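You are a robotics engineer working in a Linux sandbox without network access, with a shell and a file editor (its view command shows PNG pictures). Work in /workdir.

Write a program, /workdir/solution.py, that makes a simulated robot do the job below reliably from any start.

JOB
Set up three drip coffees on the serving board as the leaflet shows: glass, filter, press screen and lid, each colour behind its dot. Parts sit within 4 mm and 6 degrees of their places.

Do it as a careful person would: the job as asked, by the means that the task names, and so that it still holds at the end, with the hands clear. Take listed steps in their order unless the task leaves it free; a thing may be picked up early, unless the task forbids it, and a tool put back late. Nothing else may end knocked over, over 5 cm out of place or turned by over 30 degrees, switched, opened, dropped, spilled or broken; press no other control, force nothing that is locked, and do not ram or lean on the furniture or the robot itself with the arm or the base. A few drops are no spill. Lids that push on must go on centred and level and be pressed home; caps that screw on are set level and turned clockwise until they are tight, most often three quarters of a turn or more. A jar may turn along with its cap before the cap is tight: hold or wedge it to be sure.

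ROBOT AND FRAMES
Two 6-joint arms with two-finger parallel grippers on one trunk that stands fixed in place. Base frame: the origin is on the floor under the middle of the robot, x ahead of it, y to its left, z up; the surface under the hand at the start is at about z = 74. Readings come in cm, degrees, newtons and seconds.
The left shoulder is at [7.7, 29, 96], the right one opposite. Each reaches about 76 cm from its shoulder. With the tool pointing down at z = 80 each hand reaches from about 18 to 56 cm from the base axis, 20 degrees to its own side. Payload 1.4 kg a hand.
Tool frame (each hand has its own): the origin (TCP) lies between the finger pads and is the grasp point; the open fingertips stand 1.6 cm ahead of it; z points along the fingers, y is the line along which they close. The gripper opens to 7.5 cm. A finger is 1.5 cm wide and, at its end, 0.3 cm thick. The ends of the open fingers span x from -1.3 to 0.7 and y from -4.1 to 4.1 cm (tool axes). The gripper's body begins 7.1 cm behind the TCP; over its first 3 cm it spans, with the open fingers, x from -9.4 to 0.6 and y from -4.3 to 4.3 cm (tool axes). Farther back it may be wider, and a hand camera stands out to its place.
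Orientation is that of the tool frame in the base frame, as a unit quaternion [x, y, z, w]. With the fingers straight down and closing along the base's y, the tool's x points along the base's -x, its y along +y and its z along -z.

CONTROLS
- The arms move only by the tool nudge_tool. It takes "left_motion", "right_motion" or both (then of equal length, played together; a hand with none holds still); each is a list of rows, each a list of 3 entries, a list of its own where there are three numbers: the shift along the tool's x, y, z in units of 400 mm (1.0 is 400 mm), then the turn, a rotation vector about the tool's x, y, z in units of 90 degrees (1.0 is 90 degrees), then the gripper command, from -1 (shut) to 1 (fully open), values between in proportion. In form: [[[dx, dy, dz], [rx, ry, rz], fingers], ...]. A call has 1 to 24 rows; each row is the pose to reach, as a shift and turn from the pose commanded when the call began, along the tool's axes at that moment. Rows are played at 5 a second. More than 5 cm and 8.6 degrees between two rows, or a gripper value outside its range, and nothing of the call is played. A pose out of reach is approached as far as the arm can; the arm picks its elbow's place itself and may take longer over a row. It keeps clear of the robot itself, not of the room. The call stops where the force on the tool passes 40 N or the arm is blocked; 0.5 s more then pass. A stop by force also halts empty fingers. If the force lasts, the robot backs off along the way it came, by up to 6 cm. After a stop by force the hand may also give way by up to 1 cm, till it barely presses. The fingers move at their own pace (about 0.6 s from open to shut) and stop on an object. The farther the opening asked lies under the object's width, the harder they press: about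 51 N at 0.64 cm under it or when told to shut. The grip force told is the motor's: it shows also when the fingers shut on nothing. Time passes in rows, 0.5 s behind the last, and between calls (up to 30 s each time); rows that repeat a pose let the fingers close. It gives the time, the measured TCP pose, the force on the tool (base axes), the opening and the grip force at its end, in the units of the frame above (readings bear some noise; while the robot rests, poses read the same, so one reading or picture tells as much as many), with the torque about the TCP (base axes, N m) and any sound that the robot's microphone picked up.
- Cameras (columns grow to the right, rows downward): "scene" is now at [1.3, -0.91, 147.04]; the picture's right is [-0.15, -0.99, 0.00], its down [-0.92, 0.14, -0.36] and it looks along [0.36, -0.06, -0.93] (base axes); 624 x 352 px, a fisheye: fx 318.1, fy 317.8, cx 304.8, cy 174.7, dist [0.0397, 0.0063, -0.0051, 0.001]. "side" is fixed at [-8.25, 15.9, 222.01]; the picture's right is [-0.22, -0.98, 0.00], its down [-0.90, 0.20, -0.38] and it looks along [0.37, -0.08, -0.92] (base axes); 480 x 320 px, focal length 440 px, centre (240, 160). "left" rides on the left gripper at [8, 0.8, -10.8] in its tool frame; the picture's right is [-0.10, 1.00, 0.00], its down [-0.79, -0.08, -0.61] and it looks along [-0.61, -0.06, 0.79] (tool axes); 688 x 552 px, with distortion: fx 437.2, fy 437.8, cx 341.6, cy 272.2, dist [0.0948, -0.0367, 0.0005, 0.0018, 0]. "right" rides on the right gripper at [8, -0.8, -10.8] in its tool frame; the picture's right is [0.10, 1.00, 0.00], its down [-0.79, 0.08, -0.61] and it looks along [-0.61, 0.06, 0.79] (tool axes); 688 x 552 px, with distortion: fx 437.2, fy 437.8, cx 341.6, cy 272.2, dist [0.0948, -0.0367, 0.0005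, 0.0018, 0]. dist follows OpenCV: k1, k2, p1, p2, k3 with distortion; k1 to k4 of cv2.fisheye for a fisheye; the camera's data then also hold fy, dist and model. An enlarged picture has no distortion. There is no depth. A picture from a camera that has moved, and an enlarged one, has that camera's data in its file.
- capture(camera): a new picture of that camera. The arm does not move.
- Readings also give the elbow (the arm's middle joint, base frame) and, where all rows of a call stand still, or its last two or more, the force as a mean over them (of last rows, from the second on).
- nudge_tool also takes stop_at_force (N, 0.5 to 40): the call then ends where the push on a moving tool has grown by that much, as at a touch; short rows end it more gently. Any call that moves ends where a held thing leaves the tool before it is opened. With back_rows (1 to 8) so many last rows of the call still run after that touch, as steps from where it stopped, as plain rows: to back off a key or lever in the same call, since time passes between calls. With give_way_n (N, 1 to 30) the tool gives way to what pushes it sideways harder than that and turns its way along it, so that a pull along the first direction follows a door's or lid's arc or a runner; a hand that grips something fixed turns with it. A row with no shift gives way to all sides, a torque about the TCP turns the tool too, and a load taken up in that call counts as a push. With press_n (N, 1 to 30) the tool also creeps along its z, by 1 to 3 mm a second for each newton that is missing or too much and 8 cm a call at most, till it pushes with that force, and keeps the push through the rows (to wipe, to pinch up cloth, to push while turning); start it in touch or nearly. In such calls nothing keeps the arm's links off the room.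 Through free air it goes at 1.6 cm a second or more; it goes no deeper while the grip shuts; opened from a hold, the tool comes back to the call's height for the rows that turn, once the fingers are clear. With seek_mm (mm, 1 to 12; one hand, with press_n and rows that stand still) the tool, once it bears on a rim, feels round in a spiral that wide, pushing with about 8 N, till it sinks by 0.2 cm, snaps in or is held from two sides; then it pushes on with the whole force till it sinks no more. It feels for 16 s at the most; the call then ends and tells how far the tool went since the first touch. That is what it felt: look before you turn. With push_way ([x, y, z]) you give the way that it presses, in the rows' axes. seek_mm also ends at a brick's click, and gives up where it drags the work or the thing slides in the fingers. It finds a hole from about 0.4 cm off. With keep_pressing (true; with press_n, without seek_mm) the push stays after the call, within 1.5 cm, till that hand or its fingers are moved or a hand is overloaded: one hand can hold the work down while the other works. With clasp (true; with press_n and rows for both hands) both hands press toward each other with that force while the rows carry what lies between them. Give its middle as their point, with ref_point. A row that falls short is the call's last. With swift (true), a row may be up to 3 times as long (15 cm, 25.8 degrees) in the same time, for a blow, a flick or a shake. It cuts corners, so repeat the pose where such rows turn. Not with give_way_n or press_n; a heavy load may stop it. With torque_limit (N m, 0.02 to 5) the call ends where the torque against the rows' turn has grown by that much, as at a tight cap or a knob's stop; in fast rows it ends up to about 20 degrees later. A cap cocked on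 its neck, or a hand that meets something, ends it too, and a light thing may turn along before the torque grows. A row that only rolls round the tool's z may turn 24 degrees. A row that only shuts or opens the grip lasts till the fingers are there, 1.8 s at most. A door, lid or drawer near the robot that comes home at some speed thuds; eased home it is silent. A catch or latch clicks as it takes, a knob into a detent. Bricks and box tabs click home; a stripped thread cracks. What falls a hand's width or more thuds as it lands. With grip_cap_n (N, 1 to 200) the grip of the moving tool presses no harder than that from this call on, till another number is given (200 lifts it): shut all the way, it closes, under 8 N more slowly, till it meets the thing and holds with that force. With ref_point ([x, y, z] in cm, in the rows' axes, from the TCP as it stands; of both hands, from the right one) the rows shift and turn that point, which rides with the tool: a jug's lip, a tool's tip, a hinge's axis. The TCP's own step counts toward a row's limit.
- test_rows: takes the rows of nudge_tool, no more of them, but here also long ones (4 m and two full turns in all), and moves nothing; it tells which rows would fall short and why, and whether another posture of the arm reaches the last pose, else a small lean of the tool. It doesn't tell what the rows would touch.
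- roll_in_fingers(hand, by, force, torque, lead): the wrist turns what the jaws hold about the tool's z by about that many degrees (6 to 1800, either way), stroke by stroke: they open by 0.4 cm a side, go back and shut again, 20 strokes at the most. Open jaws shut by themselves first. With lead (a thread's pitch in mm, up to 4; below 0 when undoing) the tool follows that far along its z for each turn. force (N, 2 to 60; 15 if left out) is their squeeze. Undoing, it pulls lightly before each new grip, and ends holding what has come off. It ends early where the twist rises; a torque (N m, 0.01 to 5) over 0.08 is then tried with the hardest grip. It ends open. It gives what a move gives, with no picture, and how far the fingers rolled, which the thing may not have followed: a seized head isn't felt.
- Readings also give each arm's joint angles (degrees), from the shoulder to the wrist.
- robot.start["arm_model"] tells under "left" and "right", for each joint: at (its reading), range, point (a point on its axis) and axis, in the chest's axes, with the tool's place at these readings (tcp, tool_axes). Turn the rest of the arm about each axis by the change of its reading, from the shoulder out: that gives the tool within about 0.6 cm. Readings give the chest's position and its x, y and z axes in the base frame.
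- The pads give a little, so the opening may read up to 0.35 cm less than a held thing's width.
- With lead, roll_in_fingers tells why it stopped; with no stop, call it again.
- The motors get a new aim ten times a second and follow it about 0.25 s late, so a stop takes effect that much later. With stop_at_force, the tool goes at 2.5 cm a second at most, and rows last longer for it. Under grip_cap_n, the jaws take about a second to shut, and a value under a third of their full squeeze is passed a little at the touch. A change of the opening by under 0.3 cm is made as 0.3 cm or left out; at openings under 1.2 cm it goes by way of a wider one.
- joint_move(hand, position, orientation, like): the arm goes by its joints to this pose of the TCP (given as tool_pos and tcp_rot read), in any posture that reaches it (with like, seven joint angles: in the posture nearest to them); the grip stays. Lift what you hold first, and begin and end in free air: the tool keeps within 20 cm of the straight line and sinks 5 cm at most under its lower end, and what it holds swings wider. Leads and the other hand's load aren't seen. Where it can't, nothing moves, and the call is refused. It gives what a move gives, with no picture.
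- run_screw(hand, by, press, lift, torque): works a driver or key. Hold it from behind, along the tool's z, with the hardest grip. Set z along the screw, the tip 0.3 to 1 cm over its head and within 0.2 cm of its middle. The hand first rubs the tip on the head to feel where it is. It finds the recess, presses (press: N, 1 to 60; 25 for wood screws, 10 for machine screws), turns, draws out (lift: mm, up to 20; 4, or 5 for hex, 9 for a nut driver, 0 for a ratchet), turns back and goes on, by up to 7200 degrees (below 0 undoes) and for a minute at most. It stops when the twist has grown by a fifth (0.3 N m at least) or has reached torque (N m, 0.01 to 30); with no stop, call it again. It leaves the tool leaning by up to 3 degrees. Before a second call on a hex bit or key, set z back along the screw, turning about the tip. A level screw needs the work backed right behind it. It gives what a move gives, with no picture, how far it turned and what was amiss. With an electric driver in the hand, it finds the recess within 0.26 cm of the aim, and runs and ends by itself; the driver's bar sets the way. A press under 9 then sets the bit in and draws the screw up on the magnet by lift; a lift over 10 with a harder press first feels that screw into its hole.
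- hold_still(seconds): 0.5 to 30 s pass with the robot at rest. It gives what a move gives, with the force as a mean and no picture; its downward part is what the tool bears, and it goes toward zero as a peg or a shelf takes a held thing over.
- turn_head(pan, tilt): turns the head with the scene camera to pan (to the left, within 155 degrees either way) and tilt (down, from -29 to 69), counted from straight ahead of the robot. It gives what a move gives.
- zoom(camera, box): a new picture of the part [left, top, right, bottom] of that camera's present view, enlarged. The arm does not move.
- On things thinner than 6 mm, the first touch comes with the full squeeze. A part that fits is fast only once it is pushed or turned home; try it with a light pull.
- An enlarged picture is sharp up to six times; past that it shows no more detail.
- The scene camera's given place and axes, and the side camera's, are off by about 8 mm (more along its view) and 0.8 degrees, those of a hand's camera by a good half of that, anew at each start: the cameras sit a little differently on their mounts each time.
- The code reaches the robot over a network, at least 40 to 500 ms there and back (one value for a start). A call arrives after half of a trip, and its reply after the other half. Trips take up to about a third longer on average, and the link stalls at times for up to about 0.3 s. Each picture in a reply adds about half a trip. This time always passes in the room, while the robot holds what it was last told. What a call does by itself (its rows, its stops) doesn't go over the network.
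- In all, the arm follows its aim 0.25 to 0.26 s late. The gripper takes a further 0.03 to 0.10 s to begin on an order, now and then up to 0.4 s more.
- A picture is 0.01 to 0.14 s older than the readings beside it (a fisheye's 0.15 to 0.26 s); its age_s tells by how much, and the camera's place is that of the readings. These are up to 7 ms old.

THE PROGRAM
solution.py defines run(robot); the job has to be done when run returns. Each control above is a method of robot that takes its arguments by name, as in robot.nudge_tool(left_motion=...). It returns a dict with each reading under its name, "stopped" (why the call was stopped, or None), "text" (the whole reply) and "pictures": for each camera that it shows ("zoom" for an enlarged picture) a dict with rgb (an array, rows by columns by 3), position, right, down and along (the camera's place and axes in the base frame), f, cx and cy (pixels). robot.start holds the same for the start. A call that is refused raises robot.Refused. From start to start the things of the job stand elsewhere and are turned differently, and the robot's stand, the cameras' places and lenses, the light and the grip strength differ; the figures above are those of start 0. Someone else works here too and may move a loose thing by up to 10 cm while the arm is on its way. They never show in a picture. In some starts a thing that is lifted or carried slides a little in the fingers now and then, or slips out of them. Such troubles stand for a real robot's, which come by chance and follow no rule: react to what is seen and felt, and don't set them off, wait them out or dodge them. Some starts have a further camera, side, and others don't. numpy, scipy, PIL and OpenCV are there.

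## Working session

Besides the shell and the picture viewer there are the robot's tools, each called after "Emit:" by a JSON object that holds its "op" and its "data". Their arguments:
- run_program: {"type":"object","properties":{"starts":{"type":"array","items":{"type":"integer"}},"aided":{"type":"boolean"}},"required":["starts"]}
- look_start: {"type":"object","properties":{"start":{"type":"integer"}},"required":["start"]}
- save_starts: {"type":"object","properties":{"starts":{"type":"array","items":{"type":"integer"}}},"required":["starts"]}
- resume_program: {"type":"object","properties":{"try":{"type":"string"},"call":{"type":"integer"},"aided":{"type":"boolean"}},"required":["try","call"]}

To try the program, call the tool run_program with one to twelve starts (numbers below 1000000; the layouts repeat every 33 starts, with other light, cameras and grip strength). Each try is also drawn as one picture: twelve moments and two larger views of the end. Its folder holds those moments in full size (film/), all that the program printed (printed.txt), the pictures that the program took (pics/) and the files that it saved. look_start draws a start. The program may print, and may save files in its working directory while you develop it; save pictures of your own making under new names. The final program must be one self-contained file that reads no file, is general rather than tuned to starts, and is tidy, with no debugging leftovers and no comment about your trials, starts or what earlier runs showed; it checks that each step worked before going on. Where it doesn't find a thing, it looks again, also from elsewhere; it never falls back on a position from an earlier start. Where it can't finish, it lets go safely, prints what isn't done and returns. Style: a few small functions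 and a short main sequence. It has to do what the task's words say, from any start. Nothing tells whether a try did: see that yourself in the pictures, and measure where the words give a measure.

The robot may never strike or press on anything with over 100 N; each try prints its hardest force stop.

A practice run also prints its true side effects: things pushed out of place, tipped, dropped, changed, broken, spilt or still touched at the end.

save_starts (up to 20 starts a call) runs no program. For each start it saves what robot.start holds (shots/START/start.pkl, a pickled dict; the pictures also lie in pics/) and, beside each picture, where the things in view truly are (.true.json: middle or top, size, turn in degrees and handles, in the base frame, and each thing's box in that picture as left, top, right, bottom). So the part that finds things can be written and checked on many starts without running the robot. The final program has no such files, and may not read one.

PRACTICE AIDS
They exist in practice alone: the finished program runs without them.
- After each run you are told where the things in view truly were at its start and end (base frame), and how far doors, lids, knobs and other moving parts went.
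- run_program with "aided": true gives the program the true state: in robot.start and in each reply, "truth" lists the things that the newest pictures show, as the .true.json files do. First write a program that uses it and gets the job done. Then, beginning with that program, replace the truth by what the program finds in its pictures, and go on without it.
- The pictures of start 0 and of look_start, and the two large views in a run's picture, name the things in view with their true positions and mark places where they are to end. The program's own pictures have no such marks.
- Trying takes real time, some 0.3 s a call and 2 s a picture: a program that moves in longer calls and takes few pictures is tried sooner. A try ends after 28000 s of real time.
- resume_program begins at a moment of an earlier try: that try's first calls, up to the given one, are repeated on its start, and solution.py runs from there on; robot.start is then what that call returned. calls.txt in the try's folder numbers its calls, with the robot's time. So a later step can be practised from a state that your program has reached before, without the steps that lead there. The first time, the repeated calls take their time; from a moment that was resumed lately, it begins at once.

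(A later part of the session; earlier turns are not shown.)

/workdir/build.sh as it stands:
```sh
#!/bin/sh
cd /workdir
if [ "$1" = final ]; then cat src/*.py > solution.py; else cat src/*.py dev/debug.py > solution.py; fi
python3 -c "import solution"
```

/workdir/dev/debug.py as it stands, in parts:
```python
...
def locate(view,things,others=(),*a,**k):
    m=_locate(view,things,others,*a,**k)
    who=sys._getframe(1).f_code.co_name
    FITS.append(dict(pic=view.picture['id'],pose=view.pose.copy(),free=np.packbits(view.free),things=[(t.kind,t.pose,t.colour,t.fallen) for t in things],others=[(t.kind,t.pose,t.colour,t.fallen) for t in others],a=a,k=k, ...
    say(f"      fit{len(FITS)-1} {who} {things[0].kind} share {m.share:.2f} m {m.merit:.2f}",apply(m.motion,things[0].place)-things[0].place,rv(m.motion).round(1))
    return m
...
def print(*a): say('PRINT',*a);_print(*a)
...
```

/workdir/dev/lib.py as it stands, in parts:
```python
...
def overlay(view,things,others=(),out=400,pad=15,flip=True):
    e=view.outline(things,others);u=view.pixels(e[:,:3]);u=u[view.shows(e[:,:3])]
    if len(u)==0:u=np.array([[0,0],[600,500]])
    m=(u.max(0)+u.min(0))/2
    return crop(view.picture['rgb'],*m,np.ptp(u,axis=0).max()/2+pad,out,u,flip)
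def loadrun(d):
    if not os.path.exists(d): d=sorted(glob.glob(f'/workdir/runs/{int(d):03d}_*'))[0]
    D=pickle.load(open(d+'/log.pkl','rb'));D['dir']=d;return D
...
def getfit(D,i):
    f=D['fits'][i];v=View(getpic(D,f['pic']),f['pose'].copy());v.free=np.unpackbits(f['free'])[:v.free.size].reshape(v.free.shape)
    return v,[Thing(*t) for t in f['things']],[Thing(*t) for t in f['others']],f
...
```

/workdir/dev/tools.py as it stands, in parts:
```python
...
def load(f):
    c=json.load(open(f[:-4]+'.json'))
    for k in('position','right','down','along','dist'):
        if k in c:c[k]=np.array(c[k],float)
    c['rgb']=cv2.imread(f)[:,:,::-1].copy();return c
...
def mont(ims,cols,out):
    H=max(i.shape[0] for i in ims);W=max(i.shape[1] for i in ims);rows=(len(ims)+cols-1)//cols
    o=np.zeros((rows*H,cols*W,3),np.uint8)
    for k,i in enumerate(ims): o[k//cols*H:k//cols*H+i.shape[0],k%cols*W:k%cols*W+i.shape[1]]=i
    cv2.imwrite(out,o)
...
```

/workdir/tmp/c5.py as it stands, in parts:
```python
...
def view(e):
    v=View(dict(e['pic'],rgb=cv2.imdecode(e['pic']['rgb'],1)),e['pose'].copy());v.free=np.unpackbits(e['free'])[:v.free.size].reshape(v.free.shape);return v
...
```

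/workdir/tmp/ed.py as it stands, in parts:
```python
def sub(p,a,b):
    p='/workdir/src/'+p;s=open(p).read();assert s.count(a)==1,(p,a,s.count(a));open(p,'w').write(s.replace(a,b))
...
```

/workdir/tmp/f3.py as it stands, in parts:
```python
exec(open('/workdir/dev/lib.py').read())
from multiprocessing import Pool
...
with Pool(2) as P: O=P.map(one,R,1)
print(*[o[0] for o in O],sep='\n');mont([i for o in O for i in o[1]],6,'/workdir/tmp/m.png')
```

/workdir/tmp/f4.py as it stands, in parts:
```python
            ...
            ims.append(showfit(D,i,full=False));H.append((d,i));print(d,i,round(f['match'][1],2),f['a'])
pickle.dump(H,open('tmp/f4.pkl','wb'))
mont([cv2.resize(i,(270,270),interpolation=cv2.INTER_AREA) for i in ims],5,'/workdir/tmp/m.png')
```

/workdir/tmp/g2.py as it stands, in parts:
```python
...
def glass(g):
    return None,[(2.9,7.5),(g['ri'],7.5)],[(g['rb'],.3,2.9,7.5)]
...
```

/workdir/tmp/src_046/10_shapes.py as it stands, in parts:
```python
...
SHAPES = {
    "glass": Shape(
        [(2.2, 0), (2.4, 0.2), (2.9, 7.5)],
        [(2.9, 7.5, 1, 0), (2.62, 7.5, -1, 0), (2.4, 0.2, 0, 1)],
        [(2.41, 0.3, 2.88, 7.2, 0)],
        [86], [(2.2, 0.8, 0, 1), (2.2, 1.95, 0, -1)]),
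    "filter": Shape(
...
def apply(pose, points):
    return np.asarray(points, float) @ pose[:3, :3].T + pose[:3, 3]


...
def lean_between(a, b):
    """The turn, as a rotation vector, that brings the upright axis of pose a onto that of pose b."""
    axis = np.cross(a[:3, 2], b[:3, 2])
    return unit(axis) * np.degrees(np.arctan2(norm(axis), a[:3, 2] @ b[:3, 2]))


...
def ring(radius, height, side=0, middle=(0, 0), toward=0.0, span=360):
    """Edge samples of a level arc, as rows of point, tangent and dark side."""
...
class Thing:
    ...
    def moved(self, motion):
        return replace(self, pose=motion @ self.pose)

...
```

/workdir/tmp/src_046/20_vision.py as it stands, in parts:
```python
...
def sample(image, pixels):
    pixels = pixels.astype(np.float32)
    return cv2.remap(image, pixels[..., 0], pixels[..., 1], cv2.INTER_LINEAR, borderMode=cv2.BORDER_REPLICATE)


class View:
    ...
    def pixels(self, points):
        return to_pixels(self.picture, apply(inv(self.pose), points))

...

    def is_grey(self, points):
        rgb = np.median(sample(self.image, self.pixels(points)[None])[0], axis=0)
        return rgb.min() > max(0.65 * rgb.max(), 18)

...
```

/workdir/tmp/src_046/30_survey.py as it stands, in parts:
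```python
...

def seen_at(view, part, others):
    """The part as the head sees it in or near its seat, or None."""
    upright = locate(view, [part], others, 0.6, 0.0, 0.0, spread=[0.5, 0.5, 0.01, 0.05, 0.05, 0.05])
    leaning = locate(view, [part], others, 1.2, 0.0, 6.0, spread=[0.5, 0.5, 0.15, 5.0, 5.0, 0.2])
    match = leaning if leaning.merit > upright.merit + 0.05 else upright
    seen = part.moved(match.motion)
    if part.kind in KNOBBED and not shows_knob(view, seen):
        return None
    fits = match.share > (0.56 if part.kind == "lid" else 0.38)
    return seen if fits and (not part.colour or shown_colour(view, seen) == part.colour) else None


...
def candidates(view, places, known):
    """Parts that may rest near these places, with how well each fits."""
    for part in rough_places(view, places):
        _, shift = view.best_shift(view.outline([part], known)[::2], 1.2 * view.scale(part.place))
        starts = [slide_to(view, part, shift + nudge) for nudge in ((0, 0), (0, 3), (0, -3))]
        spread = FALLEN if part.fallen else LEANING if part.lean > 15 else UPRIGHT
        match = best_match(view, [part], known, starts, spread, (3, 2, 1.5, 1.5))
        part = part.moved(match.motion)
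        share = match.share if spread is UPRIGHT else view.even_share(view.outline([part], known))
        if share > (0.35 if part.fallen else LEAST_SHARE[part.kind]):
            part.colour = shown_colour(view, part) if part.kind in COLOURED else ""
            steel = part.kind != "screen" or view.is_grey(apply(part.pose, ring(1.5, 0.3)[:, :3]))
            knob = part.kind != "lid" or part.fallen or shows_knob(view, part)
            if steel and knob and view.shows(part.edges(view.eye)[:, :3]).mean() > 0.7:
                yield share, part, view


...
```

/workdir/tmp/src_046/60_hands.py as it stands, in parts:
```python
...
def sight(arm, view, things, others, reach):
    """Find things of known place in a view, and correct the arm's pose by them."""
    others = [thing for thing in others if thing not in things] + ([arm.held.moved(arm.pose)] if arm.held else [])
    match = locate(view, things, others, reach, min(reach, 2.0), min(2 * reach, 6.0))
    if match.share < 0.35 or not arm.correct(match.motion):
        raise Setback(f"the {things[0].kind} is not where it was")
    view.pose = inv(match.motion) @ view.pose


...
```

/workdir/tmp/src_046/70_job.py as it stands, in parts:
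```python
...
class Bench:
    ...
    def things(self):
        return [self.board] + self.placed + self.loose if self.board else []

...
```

```bash
cd /workdir; cat dev/lib.py; cat dev/debug.py; cat dev/drop2.py; ls dev; cat tmp/ed.py
```

```text
import sys,glob;sys.path.insert(0,'/workdir/dev')
from tools import *
for _f in sorted(glob.glob('/workdir/src/[0-8]*.py')): exec(compile(open(_f).read(),_f,'exec'),globals())
def truth0(s):
    T={}
    for f in glob.glob(f'/workdir/shots/{s%33}/pics/*.true.json'):
        for t in json.load(open(f))['things']: T[(t['name'].split()[-1],tuple(t['centre']))]=t
    return T
def overlay(view,things,others=(),out=400,pad=15,flip=True):
    e=view.outline(things,others);u=view.pixels(e[:,:3]);u=u[view.shows(e[:,:3])]
    if len(u)==0:u=np.array([[0,0],[600,500]])
    m=(u.max(0)+u.min(0))/2
    return crop(view.picture['rgb'],*m,np.ptp(u,axis=0).max()/2+pad,out,u,flip)
def loadrun(d):
    if not os.path.exists(d): d=sorted(glob.glob(f'/workdir/runs/{int(d):03d}_*'))[0]
    D=pickle.load(open(d+'/log.pkl','rb'));D['dir']=d;return D
def getpic(D,i):
    p=D['pics'][i];return dict(p,rgb=cv2.imdecode(p['rgb'],1))
def getfit(D,i):
    f=D['fits'][i];v=View(getpic(D,f['pic']),f['pose'].copy());v.free=np.unpackbits(f['free'])[:v.free.size].reshape(v.free.shape)
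    return v,[Thing(*t) for t in f['things']],[Thing(*t) for t in f['others']],f
def showfit(D,i,m=None,scale=0.75,full=True):
    v,T,O,f=getfit(D,i);m=f['match'][0] if m is None else m
    T=[t.moved(m) for t in T];flip='dist' in v.picture
    if not full: im=overlay(v,T,O,flip=flip)
    else:
        e=v.outline(T,O);u=v.pixels(e[:,:3])[v.shows(e[:,:3])];im=v.picture['rgb'][:,:,::-1].copy()
        im[v.free==0]=im[v.free==0]*0.6+[50,0,50]
        for p in u: cv2.circle(im,(int(p[0]*16),int(p[1]*16)),18,(0,255,0),-1,cv2.LINE_AA,4)
        im=cv2.resize(im[::-1,::-1] if flip else im,None,fx=scale,fy=scale,interpolation=cv2.INTER_AREA)
    cv2.putText(im,f"{i} {f['who']} {f['match'][1]:.2f}",(3,14),0,0.5,(0,0,255),1);return im


# ======== development wrapper
import pickle,traceback,time,sys
np.set_printoptions(precision=2,suppress=True,linewidth=200)
LOG=[];FITS=[];OUT=[];PICS=[];ARMS=[]
def say(*a): OUT.append(' '.join(str(x) for x in a))
def rv(m): return Rotation.from_matrix(m[:3,:3]).as_rotvec(degrees=True)
class Proxy:
    def __init__(s,r): s.r=r;s.start=r.start;s.Refused=r.Refused;s.n=0
    def __getattr__(s,name):
        def f(**k):
            r=getattr(s.r,name)(**k);s.n+=1
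            e={a:b for a,b in r.items() if a not in('pictures','arm_model')};e.update(n=s.n,name=name,args=k);LOG.append(e)
            for c,p in r.get('pictures',{}).items():
                p['id']=len(PICS);p['call']=s.n;PICS.append(dict(p,rgb=cv2.imencode('.jpg',p['rgb'],[1,97,cv2.IMWRITE_JPEG_SAMPLING_FACTOR,cv2.IMWRITE_JPEG_SAMPLING_FACTOR_444])[1]))
            if name=='nudge_tool':
                h='left' if 'left_motion' in k else 'right'
                say(f"{s.n:3d} t{r['t']:.0f} {h[0]} rows {len(k[h+'_motion'])}",np.array(r[h+'_tool_pos']),'F',np.array(r[h+'_ft_force']),'gap',r[h+'_finger_gap'],r[h+'_finger_force'],r['stopped'] or '','SHORT' if 'out of reach' in r['text'] else '',r.get('sound') or r.get('sounds') or '')
            return r
        return f
_locate=locate
def locate(view,things,others=(),*a,**k):
    m=_locate(view,things,others,*a,**k)
    who=sys._getframe(1).f_code.co_name
    FITS.append(dict(pic=view.picture['id'],pose=view.pose.copy(),free=np.packbits(view.free),things=[(t.kind,t.pose,t.colour,t.fallen) for t in things],others=[(t.kind,t.pose,t.colour,t.fallen) for t in others],a=a,k=k,match=tuple(m),who=who))
    say(f"      fit{len(FITS)-1} {who} {things[0].kind} share {m.share:.2f} m {m.merit:.2f}",apply(m.motion,things[0].place)-things[0].place,rv(m.motion).round(1))
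    return m
_correct=Arm.correct
def correct(self,motion):
    ok=_correct(self,motion);say('        err',self.error[:3,3],rv(self.error).round(1),'' if ok else 'REJECTED');return ok
Arm.correct=correct
SIGHTS=[]
_sight=sight
def sight(arm,view,things,others,reach):
    _sight(arm,view,things,others,reach)
    SIGHTS.append(dict(call=view.picture['call'],fit=len(FITS)-1,arm=arm.name,pose=arm.pose,who=sys._getframe(1).f_code.co_name,reach=reach,things=[(t.kind,t.pose,t.colour,t.fallen) for t in things],held=arm.held and (arm.held.kind,arm.pose@arm.held.pose,arm.held.colour)))
_take=take
def take(arm,part,grasp,*a):
    say('TAKE',arm.name,part.kind,part.colour,part.place,'FALLEN %.0f to %.0f'%(part.lean,bearing(part.pose[:3,2])) if part.fallen else '','tilt %.0f'%np.degrees(np.arccos(-grasp[2,2])),'head %.0f'%bearing(grasp[:3,2]));return _take(arm,part,grasp,*a)
_put=put
def put(arm,seat,release,*a):
    say('PUT',seat[:3,3],'head %.0f'%bearing(release[:3,2]));p=_put(arm,seat,release,*a)
    if p is not None: say('  placed',apply(inv(seat),p.place),lean_between(seat,p.pose).round(1))
    return p
_sd=set_down
def set_down(arm,place,release,*a):
    say('SETDOWN',place[:3,3],'lean %.0f'%Thing('glass',place).lean,'tilt %.0f'%np.degrees(np.arccos(-release[2,2])),'head %.0f'%bearing(release[:3,2]),'y %.0f'%bearing(release[:3,1]));return _sd(arm,place,release,*a)
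_lower=lower_into
def lower_into(arm,seat,*a):
    ok=_lower(arm,seat,*a);p=arm.held.moved(arm.pose);say('  at release',apply(inv(seat),p.place),lean_between(seat,p.pose).round(1),'' if ok else 'NOT SEATED');return ok
_survey=Bench.survey
def survey(self):
    _survey(self);say('SURVEY',self.board.place,[len(x) for x in self.stacks],[apply(inv(self.axis(i)),x[-1].place)[:2] for i,x in enumerate(self.stacks) if x],'missing',self.missing(),'off-table',[(p.kind,p.place,round(misfit(p,np.eye(4))[2])) for p in self.loose if p.place[2]>74.5 or misfit(p,np.eye(4))[2]>3])
Bench.survey=survey
_print=print
def print(*a): say('PRINT',*a);_print(*a)
_run=run
def run(robot):
    t0=time.process_time();P=Proxy(robot)
    try: _run(P)
    except Exception: say(traceback.format_exc());_print(traceback.format_exc()[-400:])
    _print('calls',P.n,'pics',len(PICS),'cpu %.0f'%(time.process_time()-t0))
    pickle.dump(dict(log=LOG,fits=FITS,pics=PICS,sights=SIGHTS),open('log.pkl','wb'));open('out.txt','w').write('\n'.join(OUT)+'\n')
_examine=examine
def examine(arm,part,*a):
    b=(part.lean,bearing(part.pose[:3,2]));_examine(arm,part,*a);say('EXAMINE',part.kind,'%.0f to %.0f ->'%b,'%.0f to %.0f'%(part.lean,bearing(part.pose[:3,2])))
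_settle=Arm.settle
def settle(self,goal,tol):
    n=len(LOG);_settle(self,goal,tol)
    if len(LOG)>n: say('        settle',sys._getframe(1).f_code.co_name,len(LOG)-n,(goal-self.pose)[:3,3],'EASED' if np.linalg.norm(np.array(LOG[-1]['args'][self.name+'_motion'][-1][0])*40)>0.95 and len(LOG)-n>1 else '')
Arm.settle=settle

# ---- practice: let go of glasses or filters on the way, then stop
_put2=put;DROPS=[];RNG=None;KIND=None
class Enough(Exception): pass
def put(arm,seat,release,base,things):
    global RNG,KIND
    if RNG is None:
        RNG=np.random.default_rng(int(abs(arm.robot.start['left_tool_pos'][0])*1000)+DROP_SEED);KIND=('glass','filter')[int(RNG.integers(2))]
    if arm.held.kind==KIND:
        hover=GRIPS[arm.held.kind].dip+3.5
        poses=steps_along([arm.pose,*route(arm,shifted(carrying_pose(arm,release,seat,hover),2*backward(release)),things)],4,7)
        k=min(int(RNG.integers(2,7)),len(poses)-2);rows=arm.rows(poses[:k+1]);R=rows[arm.name+'_motion']
        for r in R[k-1:]: r[2]=1.0
        arm.note(arm.robot.nudge_tool(**rows));DROPS.append(k);say('PRINT DROP',arm.held.kind,k,arm.pose[:3,3]);_print('DROP',arm.held.kind,k,(arm.pose@arm.held.pose)[:3,3])
        arm.held=None;arm.opening=7.5
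        raise Setback('dropped on purpose')
    return _put2(arm,seat,release,base,things)
_work=Bench.work
def work(self):
    if len(DROPS)>=3 or len(DROPS) and any(k==KIND for k,c in self.missing()): raise Enough()
    _work(self)
Bench.work=work
DROP_SEED=1
base.py
bench.py
collect.py
debug.py
drop.py
drop2.py
e1.py
e2.py
e3.py
e4.py
geo.py
lib.py
plansim.py
shapefit.py
show.py
stop.py
tools.py
def sub(p,a,b):
    p='/workdir/src/'+p;s=open(p).read();assert s.count(a)==1,(p,a,s.count(a));open(p,'w').write(s.replace(a,b))
def block(p,a,b,new):
    p='/workdir/src/'+p;s=open(p).read();i=s.index(a);j=s.index(b,i) if b else len(s);open(p,'w').write(s[:i]+new+s[j:])
```

```bash
cd /workdir; cat > tmp/f5.py <<'E'
exec(open('/workdir/dev/lib.py').read())
H=pickle.load(open('tmp/f4.pkl','rb'));ims=[]
V={'old':SHAPES['glass'].under,'v1':[(2.2,0.8,0,1),(2.3,2.0,-1,-1)],'v3':[(2.3,2.0,-1,-1)],'v4':[(2.38,2.0,-1,-1)]}
last=None
for d,i in H:
    if d!=last: D=loadrun(d);last=d
    v,T,O,f=getfit(D,i);s=f'{d[5:]} {i} '
    for k,u in V.items():
        SHAPES['glass']=SHAPES['glass']._replace(under=u)
        m=locate(v,T,O,*f['a'],**f['k']);p=T[0].moved(m.motion)
        if k=='old': p0=p
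        s+=f' | {k} {m.share:.2f} d{norm(p.middle-p0.middle):.2f} a{norm(lean_between(p.pose,p0.pose)):.0f}'
        if k=='v3': im=overlay(v,[p],O);cv2.putText(im,f'{d[5:]} {i} {m.share:.2f}',(3,18),0,0.6,(0,0,255),2);ims.append(im)
    print(s)
mont([cv2.resize(i,(270,270),interpolation=cv2.INTER_AREA) for i in ims],5,'/workdir/tmp/m.png')
E
python3 tmp/f5.py
```

```text
040_start4 96  | old 0.53 d0.00 a0 | v1 0.54 d0.00 a0 | v3 0.58 d0.01 a0 | v4 0.62 d0.01 a0
040_start4 137  | old 0.52 d0.00 a0 | v1 0.51 d0.09 a1 | v3 0.54 d0.03 a0 | v4 0.59 d0.04 a0
040_start4 138  | old 0.63 d0.00 a0 | v1 0.63 d0.00 a0 | v3 0.69 d0.00 a0 | v4 0.69 d0.00 a0
041_start6 94  | old 0.36 d0.00 a0 | v1 0.42 d0.22 a3 | v3 0.49 d0.41 a13 | v4 0.47 d0.42 a13
041_start6 95  | old 0.46 d0.00 a0 | v1 0.47 d0.00 a0 | v3 0.63 d0.00 a0 | v4 0.52 d0.00 a0
042_start10 95  | old 0.59 d0.00 a0 | v1 0.61 d0.00 a0 | v3 0.67 d0.02 a0 | v4 0.67 d0.01 a0
042_start10 96  | old 0.58 d0.00 a0 | v1 0.62 d0.00 a0 | v3 0.65 d0.00 a0 | v4 0.65 d0.00 a0
043_start11 96  | old 0.45 d0.00 a0 | v1 0.44 d0.01 a0 | v3 0.57 d0.01 a0 | v4 0.54 d0.01 a0
043_start11 97  | old 0.43 d0.00 a0 | v1 0.44 d0.04 a0 | v3 0.54 d0.04 a0 | v4 0.54 d0.00 a0
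043_start11 138  | old 0.48 d0.00 a0 | v1 0.47 d0.00 a0 | v3 0.55 d0.20 a2 | v4 0.68 d0.20 a2
043_start11 139  | old 0.50 d0.00 a0 | v1 0.52 d0.02 a1 | v3 0.51 d0.02 a0 | v4 0.51 d0.01 a0
050_start137 259  | old 0.41 d0.00 a0 | v1 0.39 d0.04 a0 | v3 0.49 d0.01 a0 | v4 0.45 d0.03 a0
050_start137 260  | old 0.34 d0.00 a0 | v1 0.32 d0.00 a0 | v3 0.39 d0.00 a0 | v4 0.39 d0.00 a0
```

View /workdir/tmp/m.png

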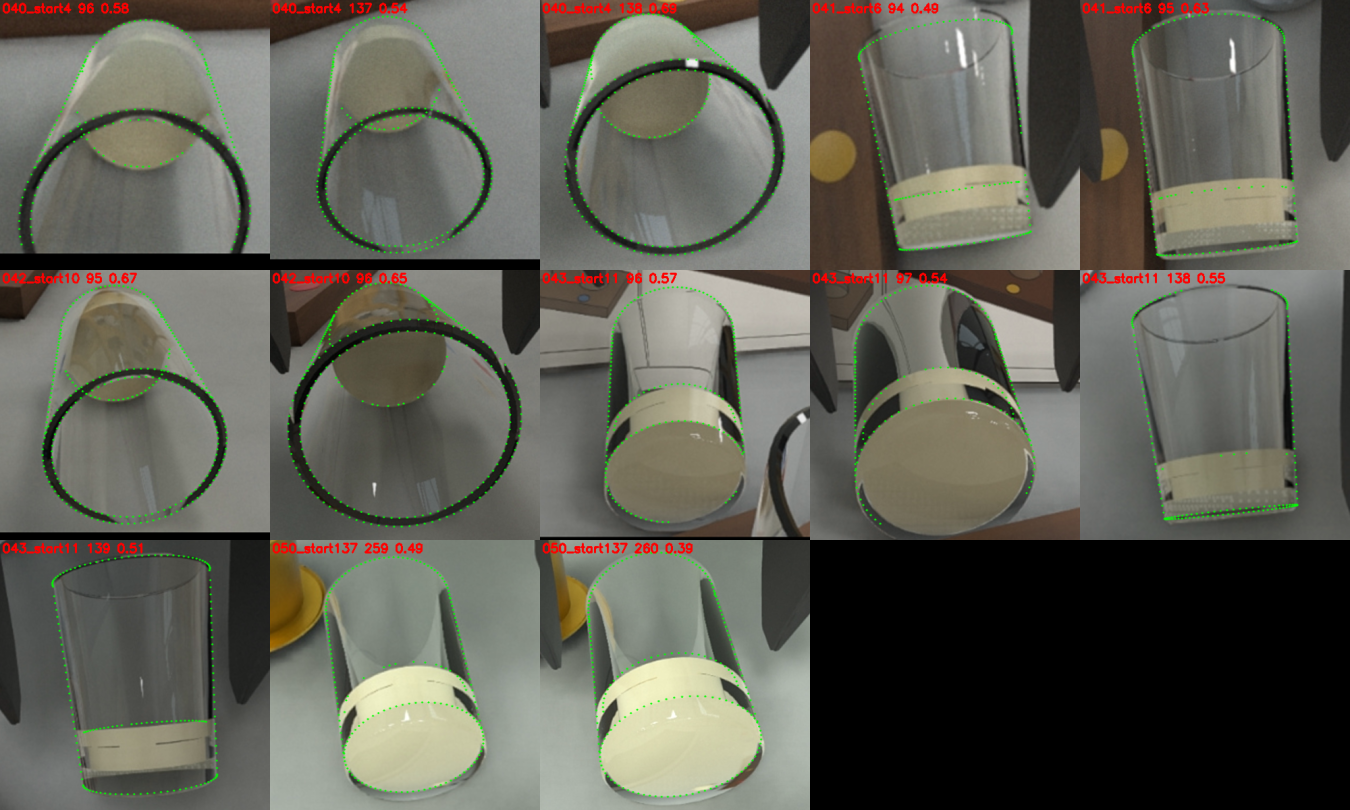

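```bash
cd /workdir; cp -r src tmp/src_050; python3 - <<'E'
exec(open('tmp/ed.py').read())
sub('10_shapes.py',"[86], [(2.2, 0.8, 0, 1), (2.2, 1.95, 0, -1)]),","[86], [(2.35, 2.0, -1, -1)]),")
sub('20_vision.py','''    def is_grey(self, points):
        rgb = np.median(sample(self.image, self.pixels(points)[None])[0], axis=0)
''','''    def tone(self, points):
        return np.median(sample(self.image, self.pixels(points)[None])[0], axis=0)

    def is_grey(self, points):
        rgb = self.tone(points)
''')
sub('30_survey.py','''def seen_at(''','''def shows_milk(view, glass):
    """Whether a fallen glass is cream at its foot, and brighter there than toward its mouth."""
    (red, green, blue), empty = (view.tone(apply(glass.pose, ring(1.5, z)[:, :3])) for z in (1.4, 5.0))
    return red > 1.12 * empty[0] and green > 0.8 * red and 0.55 * red < blue < 0.93 * red


def seen_at(''')
sub('30_survey.py','''            if steel and knob and view''','''            milk = part.kind != "glass" or not part.fallen or shows_milk(view, part)
            if steel and knob and milk and view''')
sub('60_hands.py','''    if match.share < 0.35 or not''','''    if match.share < (0.3 if things[0].fallen else 0.35) or not''')
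E
./build.sh; cat tmp/f1.py | head -40; time OMP_NUM_THREADS=1 python3 tmp/f1.py 051
```

```text
exec(open('/workdir/dev/lib.py').read())
import time
from multiprocessing import Pool
ZUP=dict(glass=77.8,filter=76.9,screen=75.6,lid=75.4)
def tables(runs):
    out=[]
    for r in runs:
        for d in sorted(glob.glob(f'/workdir/runs/{r}_start*')):
            if os.path.exists(d+'/set.pkl'):
                for k in range(len(pickle.load(open(d+'/set.pkl','rb')))): out.append((d,k))
    return out
def table(d,k):
    D=loadrun(d);S=pickle.load(open(d+'/set.pkl','rb'));s=S[k]
    views=[View(getpic(D,i),p) for i,p in zip(s['pics'],s['poses'])]
    T={}
    for ss in S:
      for tr in ss['truth']:
        for t in (tr or []): T[(t['name'].split()[-1],tuple(np.round(t['centre'],0)))]=t
    board=Thing('board',s['board'])
    tb=[t for (kk,_),t in T.items() if kk=='board']
    c=np.array(tb[0]['centre']) if tb else np.array([48.7 if board.place[0]<51.2 else 53.7,round((board.place[1]-2)/5)*5+2,0])
    off=(board.place-c)*(1,1,0)
    parts=[]
    for (kk,_),t in T.items():
        if kk in ZUP and not any(kk==a and norm(np.array(t['centre'])+off-b)<1.5 for a,b in parts): parts.append((kk,np.array(t['centre'])+off))
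    return views,board,parts
def detect(views,board):
    wanted=[(k,c if k in COLOURED else '') for c in HUES for k in ORDER]
    up=find_parts(views,wanted,[board])
    for p in up: wanted.remove((p.kind,p.colour))
    return up+find_parts(views,wanted,[board]+up,fallen=True)
def one(a):
    views,board,parts=table(*a);t=time.time();found=detect(views,board);res=[];ims=[];used=[]
    for kind,c in parts:
        m=[p for p in found if p.kind==kind and norm((p.middle-c)[:2])<2.0 and abs(p.middle[2]-c[2])<0.45];used+=m
        odd=abs(c[2]-ZUP[kind])>0.12
        if odd or not m or m[0].lean>5:
            v=min(views,key=lambda v:abs(v.pixels(c)/624-0.5).max())
            pts=v.pixels(v.outline(m[:1])[:,:3])[::2] if m and SHOW else np.zeros((0,2))
            im=crop(v.picture['rgb'],*v.pixels(c),5.5*v.scale(c),190,pts,False)
glass 14 of 18 missed: ['5.0@57,31,76.6', '5.1@56,31,76.6', '9.0@48,0,78.7', '9.1@49,0,78.7']
filter 14 of 20 missed: ['3.0@42,28,78.4', '3.1@42,28,78.4', '5.0@55,37,78.2', '5.0@61,41,78.2', '5.1@55,37,78.2', '5.1@61,41,78.2']
screen 18 of 18 missed: []
lid 0 of 0 missed: []
false
time 38.17506806850433
real	6m24.361s
user	12m38.527s
sys	0m0.344s
```

```bash
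cd /workdir; grep -nE "TAKE|PUT|SETDOWN|PRINT|SURVEY" runs/050_start137/out.txt | head -20; grep -n -m1 -B6 -A8 "PRINT" runs/050_start137/out.txt; ls runs | tail -5
```

```text
34:SURVEY [52.35  7.1  74.  ] [0, 0, 0] [] missing [] off-table []
35:TAKE right glass  [38.83 15.83 74.  ]  tilt 27 head 54
47:PUT [53.37 -3.4  75.2 ] head 29
76:TAKE left glass  [52.18 31.16 74.  ]  tilt 27 head 1
87:PUT [53.35  7.1  75.2 ] head -26
89:PRINT Looking again: the left arm did not get there (stopped in row 6 (left hand): the held thing left the tool; the commanded pose is now the measured one).
121:SURVEY [52.31  7.09 74.01] [0, 0, 1] [array([0.11, 0.1 ])] missing [('glass', '')] off-table []
122:TAKE left glass  [63.59 28.88 74.  ]  tilt 27 head -1
134:PUT [53.31  7.09 75.21] head -26
176:PRINT Looking again: no glass is found within reach.
208:SURVEY [52.31  7.09 74.01] [0, 1, 1] [array([-0.01,  0.18]), array([0.11, 0.1 ])] missing [('glass', '')] off-table []
219:PRINT Looking again: no glass is found within reach.
251:SURVEY [52.35  6.76 74.01] [0, 1, 1] [array([-0.01,  0.19]), array([0.11, 0.11])] missing [('glass', '')] off-table []
262:PRINT Looking again: no glass is found within reach.
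294:SURVEY [52.35  6.77 74.01] [0, 1, 1] [array([-0.01,  0.19]), array([0.11, 0.11])] missing [('glass', '')] off-table []
308:PRINT Looking again: no glass is found within reach.
340:SURVEY [52.35  7.41 74.03] [0, 1, 1] [array([-0.01,  0.18]), array([0.11, 0.1 ])] missing [('glass', '')] off-table []
357:PRINT Looking again: no glass is found within reach.
389:SURVEY [52.36  7.42 74.03] [0, 1, 1] [array([-0.01,  0.18]), array([0.11, 0.1 ])] missing [] off-table [('glass', array([53.84, 29.09, 76.39]), 86)]
416:TAKE left glass  [53.8  29.11 76.39] FALLEN 86 to 59 tilt 20 head 59
83- 38 t73 l rows 4 [53.08 31.1  79.89] F [-0.6 -0.4  1.3] gap 7.5 0.0   
84-        settle take 1 [-0.1   0.01 -0.04] 
85- 39 t76 l rows 5 [53.08 31.02 79.88] F [ 0.6 -0.2  0.9] gap 5.49 18.0   
86- 40 t77 l rows 3 [52.84 31.06 82.51] F [ 2.5 -0.7 -4.2] gap 5.49 18.8   
87-PUT [53.35  7.1  75.2 ] head -26
88- 41 t80 l rows 12 [52.39 21.68 85.86] F [ 1.4 -1.6  1.9] gap 2.8 0.2 stopped in row 6 (left hand): the held thing left the tool; the commanded pose is now the measured one  
89:PRINT Looking again: the left arm did not get there (stopped in row 6 (left hand): the held thing left the tool; the commanded pose is now the measured one).
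90- 42 t82 l rows 5 [52.38 21.71 85.85] F [1.5 0.8 1. ] gap 3.81 0.0   
91- 43 t86 l rows 21 [22.08 48.04 98.01] F [ 0.4  0.3 -0.1] gap 3.81 0.1   
92-      fit46 find_board board share 0.83 m 0.83 [-0.04 -0.01  0.02] [ 0.  0. -0.]
93-      fit47 find_board board share 0.14 m 0.14 [-0.01  0.08  0.01] [ 0. -0. -0.]
94-      fit48 find_board board share 0.86 m 0.86 [0.38 0.04 0.01] [0.  0.  0.1]
95-      fit49 find_board board share 0.85 m 0.85 [0.27 0.21 0.01] [0.  0.  0.1]
96-      fit50 find_board board share 0.24 m 0.24 [-0.28  0.08  0.  ] [-0.  -0.  -1.7]
97-      fit51 seen_at glass share 0.14 m 0.14 [0.03 0.25 0.  ] [-0. -0.  0.]
051_start27
051_start3
051_start5
051_start7
051_start9
```

Emit:
{"op": "resume_program", "data": {"try": "050_start137", "call": 43}}

```text
start 137: the program ran to its end; ended at 811 s after 359 calls; force stops 0; side effects: none; picture: runs/052_start137/film.png
truly, at the start (base frame, cm): coffee glass middle [40.2, 15.8, 77.8], turned -125.0 degrees; coffee filter middle [38.9, 50.8, 76.9], turned -64.0 degrees; press screen middle [49.0, -13.7, 75.6], turned 84.0 degrees; filter lid middle [51.3, -40.5, 75.4], turned -99.0 degrees; coffee glass middle [65.0, 28.7, 77.8], turned -84.0 degrees; coffee filter middle [55.0, 41.4, 76.9], turned -101.0 degrees; press screen middle [65.1, -17.6, 75.6], turned -91.0 degrees; filter lid middle [67.8, -27.8, 75.4], turned -93.0 degrees; coffee glass middle [53.6, 31.0, 77.8], turned -100.0 degrees; coffee filter middle [72.6, 48.5, 76.9], turned -27.0 degrees; press screen middle [40.3, -24.0, 75.6], turned -89.0 degrees; filter lid middle [50.8, -28.7, 75.4], turned 10.0 degrees; serving board middle [53.7, 7.0, 75.1], turned -90.0 degrees
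truly, at the end (base frame, cm): coffee glass middle [54.8, -3.4, 79.0], turned -152.0 degrees; coffee filter middle [54.6, 17.5, 85.0], turned -113.0 degrees; press screen middle [54.6, 17.7, 86.1], turned 103.0 degrees; filter lid middle [54.6, 17.6, 88.7], turned -5.0 degrees; coffee glass middle [54.7, 7.0, 79.0], turned -108.0 degrees; coffee filter middle [54.6, 7.0, 85.0], turned -141.0 degrees; press screen middle [54.6, -3.3, 86.1], turned -74.0 degrees; filter lid middle [54.6, 7.0, 88.7], turned -45.0 degrees; coffee glass middle [54.7, 17.5, 79.0], turned -90.0 degrees; coffee filter middle [54.8, -3.4, 85.0], turned -105.0 degrees; press screen middle [54.7, 6.9, 86.1], turned -58.0 degrees; filter lid middle [54.7, -3.3, 88.7], turned 37.0 degrees
Looking again: no glass is found within reach.
calls 359 pics 114 cpu 174
```

View /workdir/runs/052_start137/film.png

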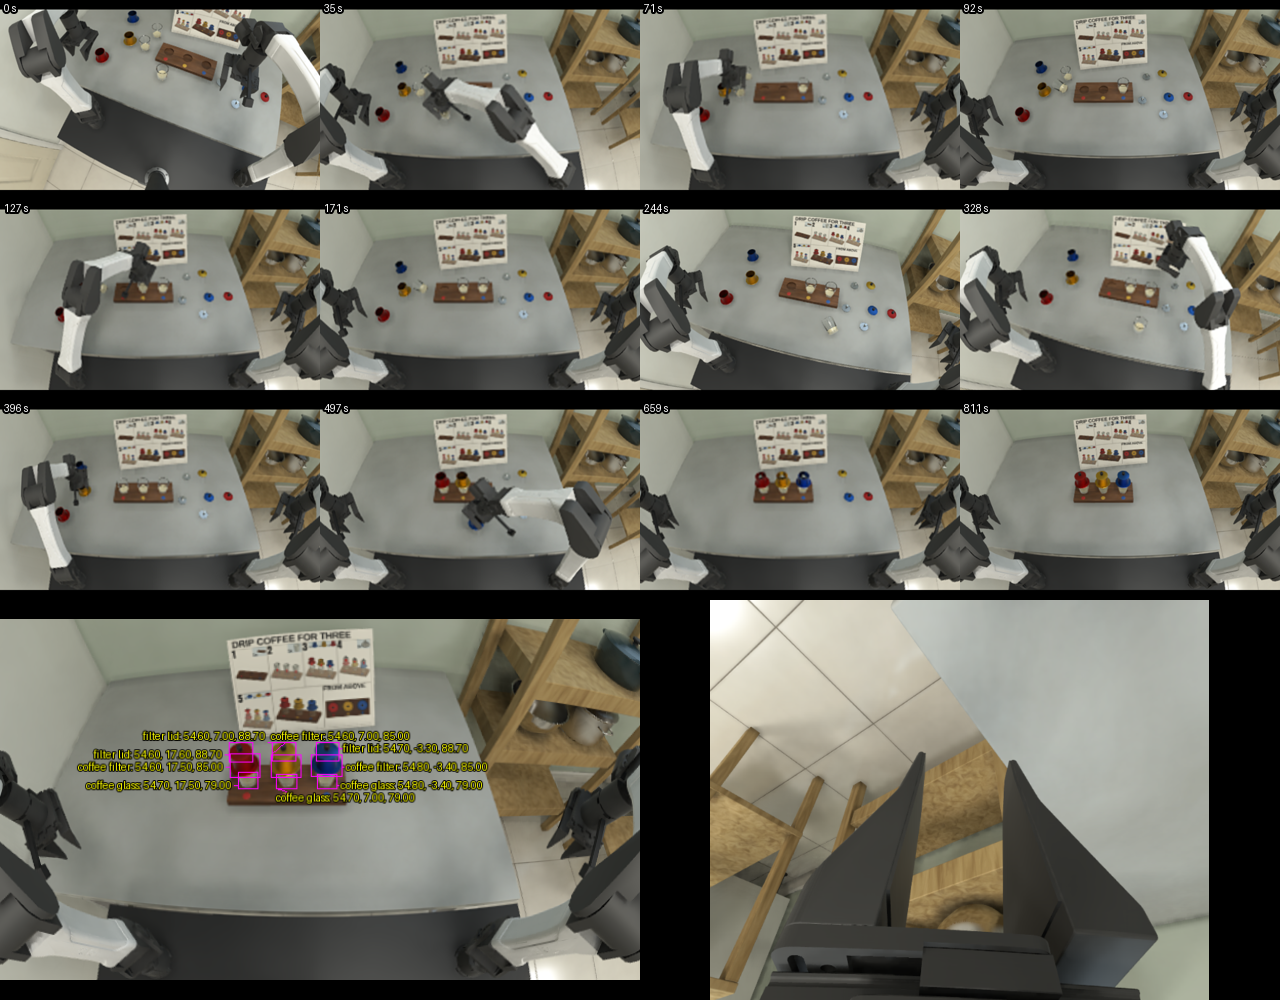

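```bash
cd /workdir; grep -E "TAKE|SETDOWN|PRINT|SURVEY|EXAMINE" runs/052_start137/out.txt | cut -c1-200 | head -14
```

```text
SURVEY [52.33  7.08 74.  ] [0, 0, 1] [array([0.11, 0.11])] missing [('glass', '')] off-table []
TAKE left glass  [63.57 28.86 74.  ]  tilt 27 head -1
PRINT Looking again: no glass is found within reach.
SURVEY [52.3   7.07 74.01] [0, 1, 1] [array([ 0.06, -0.  ]), array([0.11, 0.11])] missing [] off-table [('glass', array([53.55, 28.69, 76.37]), 86)]
EXAMINE glass 86 to 60 -> 86 to 59
TAKE left glass  [53.51 28.72 76.37] FALLEN 86 to 59 tilt 20 head 59
SETDOWN [31.14 -9.17 76.48] lean 86 tilt 20 head 37 y 127
SURVEY [52.36  6.75 74.  ] [0, 1, 1] [array([0.06, 0.  ]), array([0.11, 0.11])] missing [] off-table [('glass', array([31.85, -8.95, 76.38]), 86)]
EXAMINE glass 86 to 37 -> 86 to 38
TAKE right glass  [31.89 -8.99 76.38] FALLEN 86 to 38 tilt 20 head -142
SETDOWN [33.31 -0.74 74.72] lean 16 tilt 50 head 47 y 137
SURVEY [52.36  6.74 74.01] [0, 1, 1] [array([0.06, 0.  ]), array([0.11, 0.11])] missing [] off-table []
TAKE left glass  [33.28 -1.64 74.  ]  tilt 33 head -49
SURVEY [52.31  7.06 74.01] [1, 1, 1] [array([ 0.01, -0.03]), array([ 0.06, -0.  ]), array([0.11, 0.11])] missing [] off-table []
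```

```bash
cd /workdir; ./build.sh final; wc -l solution.py; awk 'length>120{print FILENAME": "FNR}' solution.py; python3 -m pyflakes solution.py 2>&1 | head; python3 - <<'E'
import ast,re
s=open('/workdir/solution.py').read();t=ast.parse(s)
names=set()
for n in ast.walk(t):
    if isinstance(n,(ast.FunctionDef,ast.ClassDef)): names.add(n.name)
    if isinstance(n,ast.Name) and isinstance(n.ctx,ast.Store): names.add(n.id)
    if isinstance(n,ast.alias): names.add(n.asname or n.name)
    if isinstance(n,ast.arg): names.add(n.arg)
    if isinstance(n,ast.Attribute) and isinstance(n.ctx,ast.Store): names.add(n.attr)
print('once only:',[n for n in names if len(re.findall(r'\b%s\b'%n,s))<2])
for f in ast.walk(t):
    if isinstance(f,ast.FunctionDef):
        st={n.id for n in ast.walk(f) if isinstance(n,ast.Name) and isinstance(n.ctx,ast.Store)}|{a.arg for a in f.args.args}
        ld={n.id for n in ast.walk(f) if isinstance(n,ast.Name) and isinstance(n.ctx,ast.Load)}
        if st-ld-{'_','self'}: print(f.name,st-ld-{'_','self'})
print(sorted(((f.end_lineno-f.lineno+1,f.name) for f in ast.walk(t) if isinstance(f,ast.FunctionDef)),reverse=True)[:8])
E
grep -nE "open\(|pickle|truth|print\(|sleep|start" solution.py | grep -vE "start, |start\)|start \+|starts|start\[|start\]|- start" 
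```

```text
1338 solution.py
python3.13: No module named pyflakes
once only: ['run']
[(24, 'refine'), (24, 'locate'), (22, 'route'), (21, 'watch_hold'), (21, 'take'), (20, 'hides'), (19, 'work'), (19, 'lower_into')]
930:    balls, start = hand_balls(max(arm.gap, arm.opening)), arm.pose
1332:            print(f"Looking again: {setback}.")
1338:    print("Not done:", ", ".join(f"{colour} {kind}".strip() for kind, colour in bench.wanted()) or "all of it")
```

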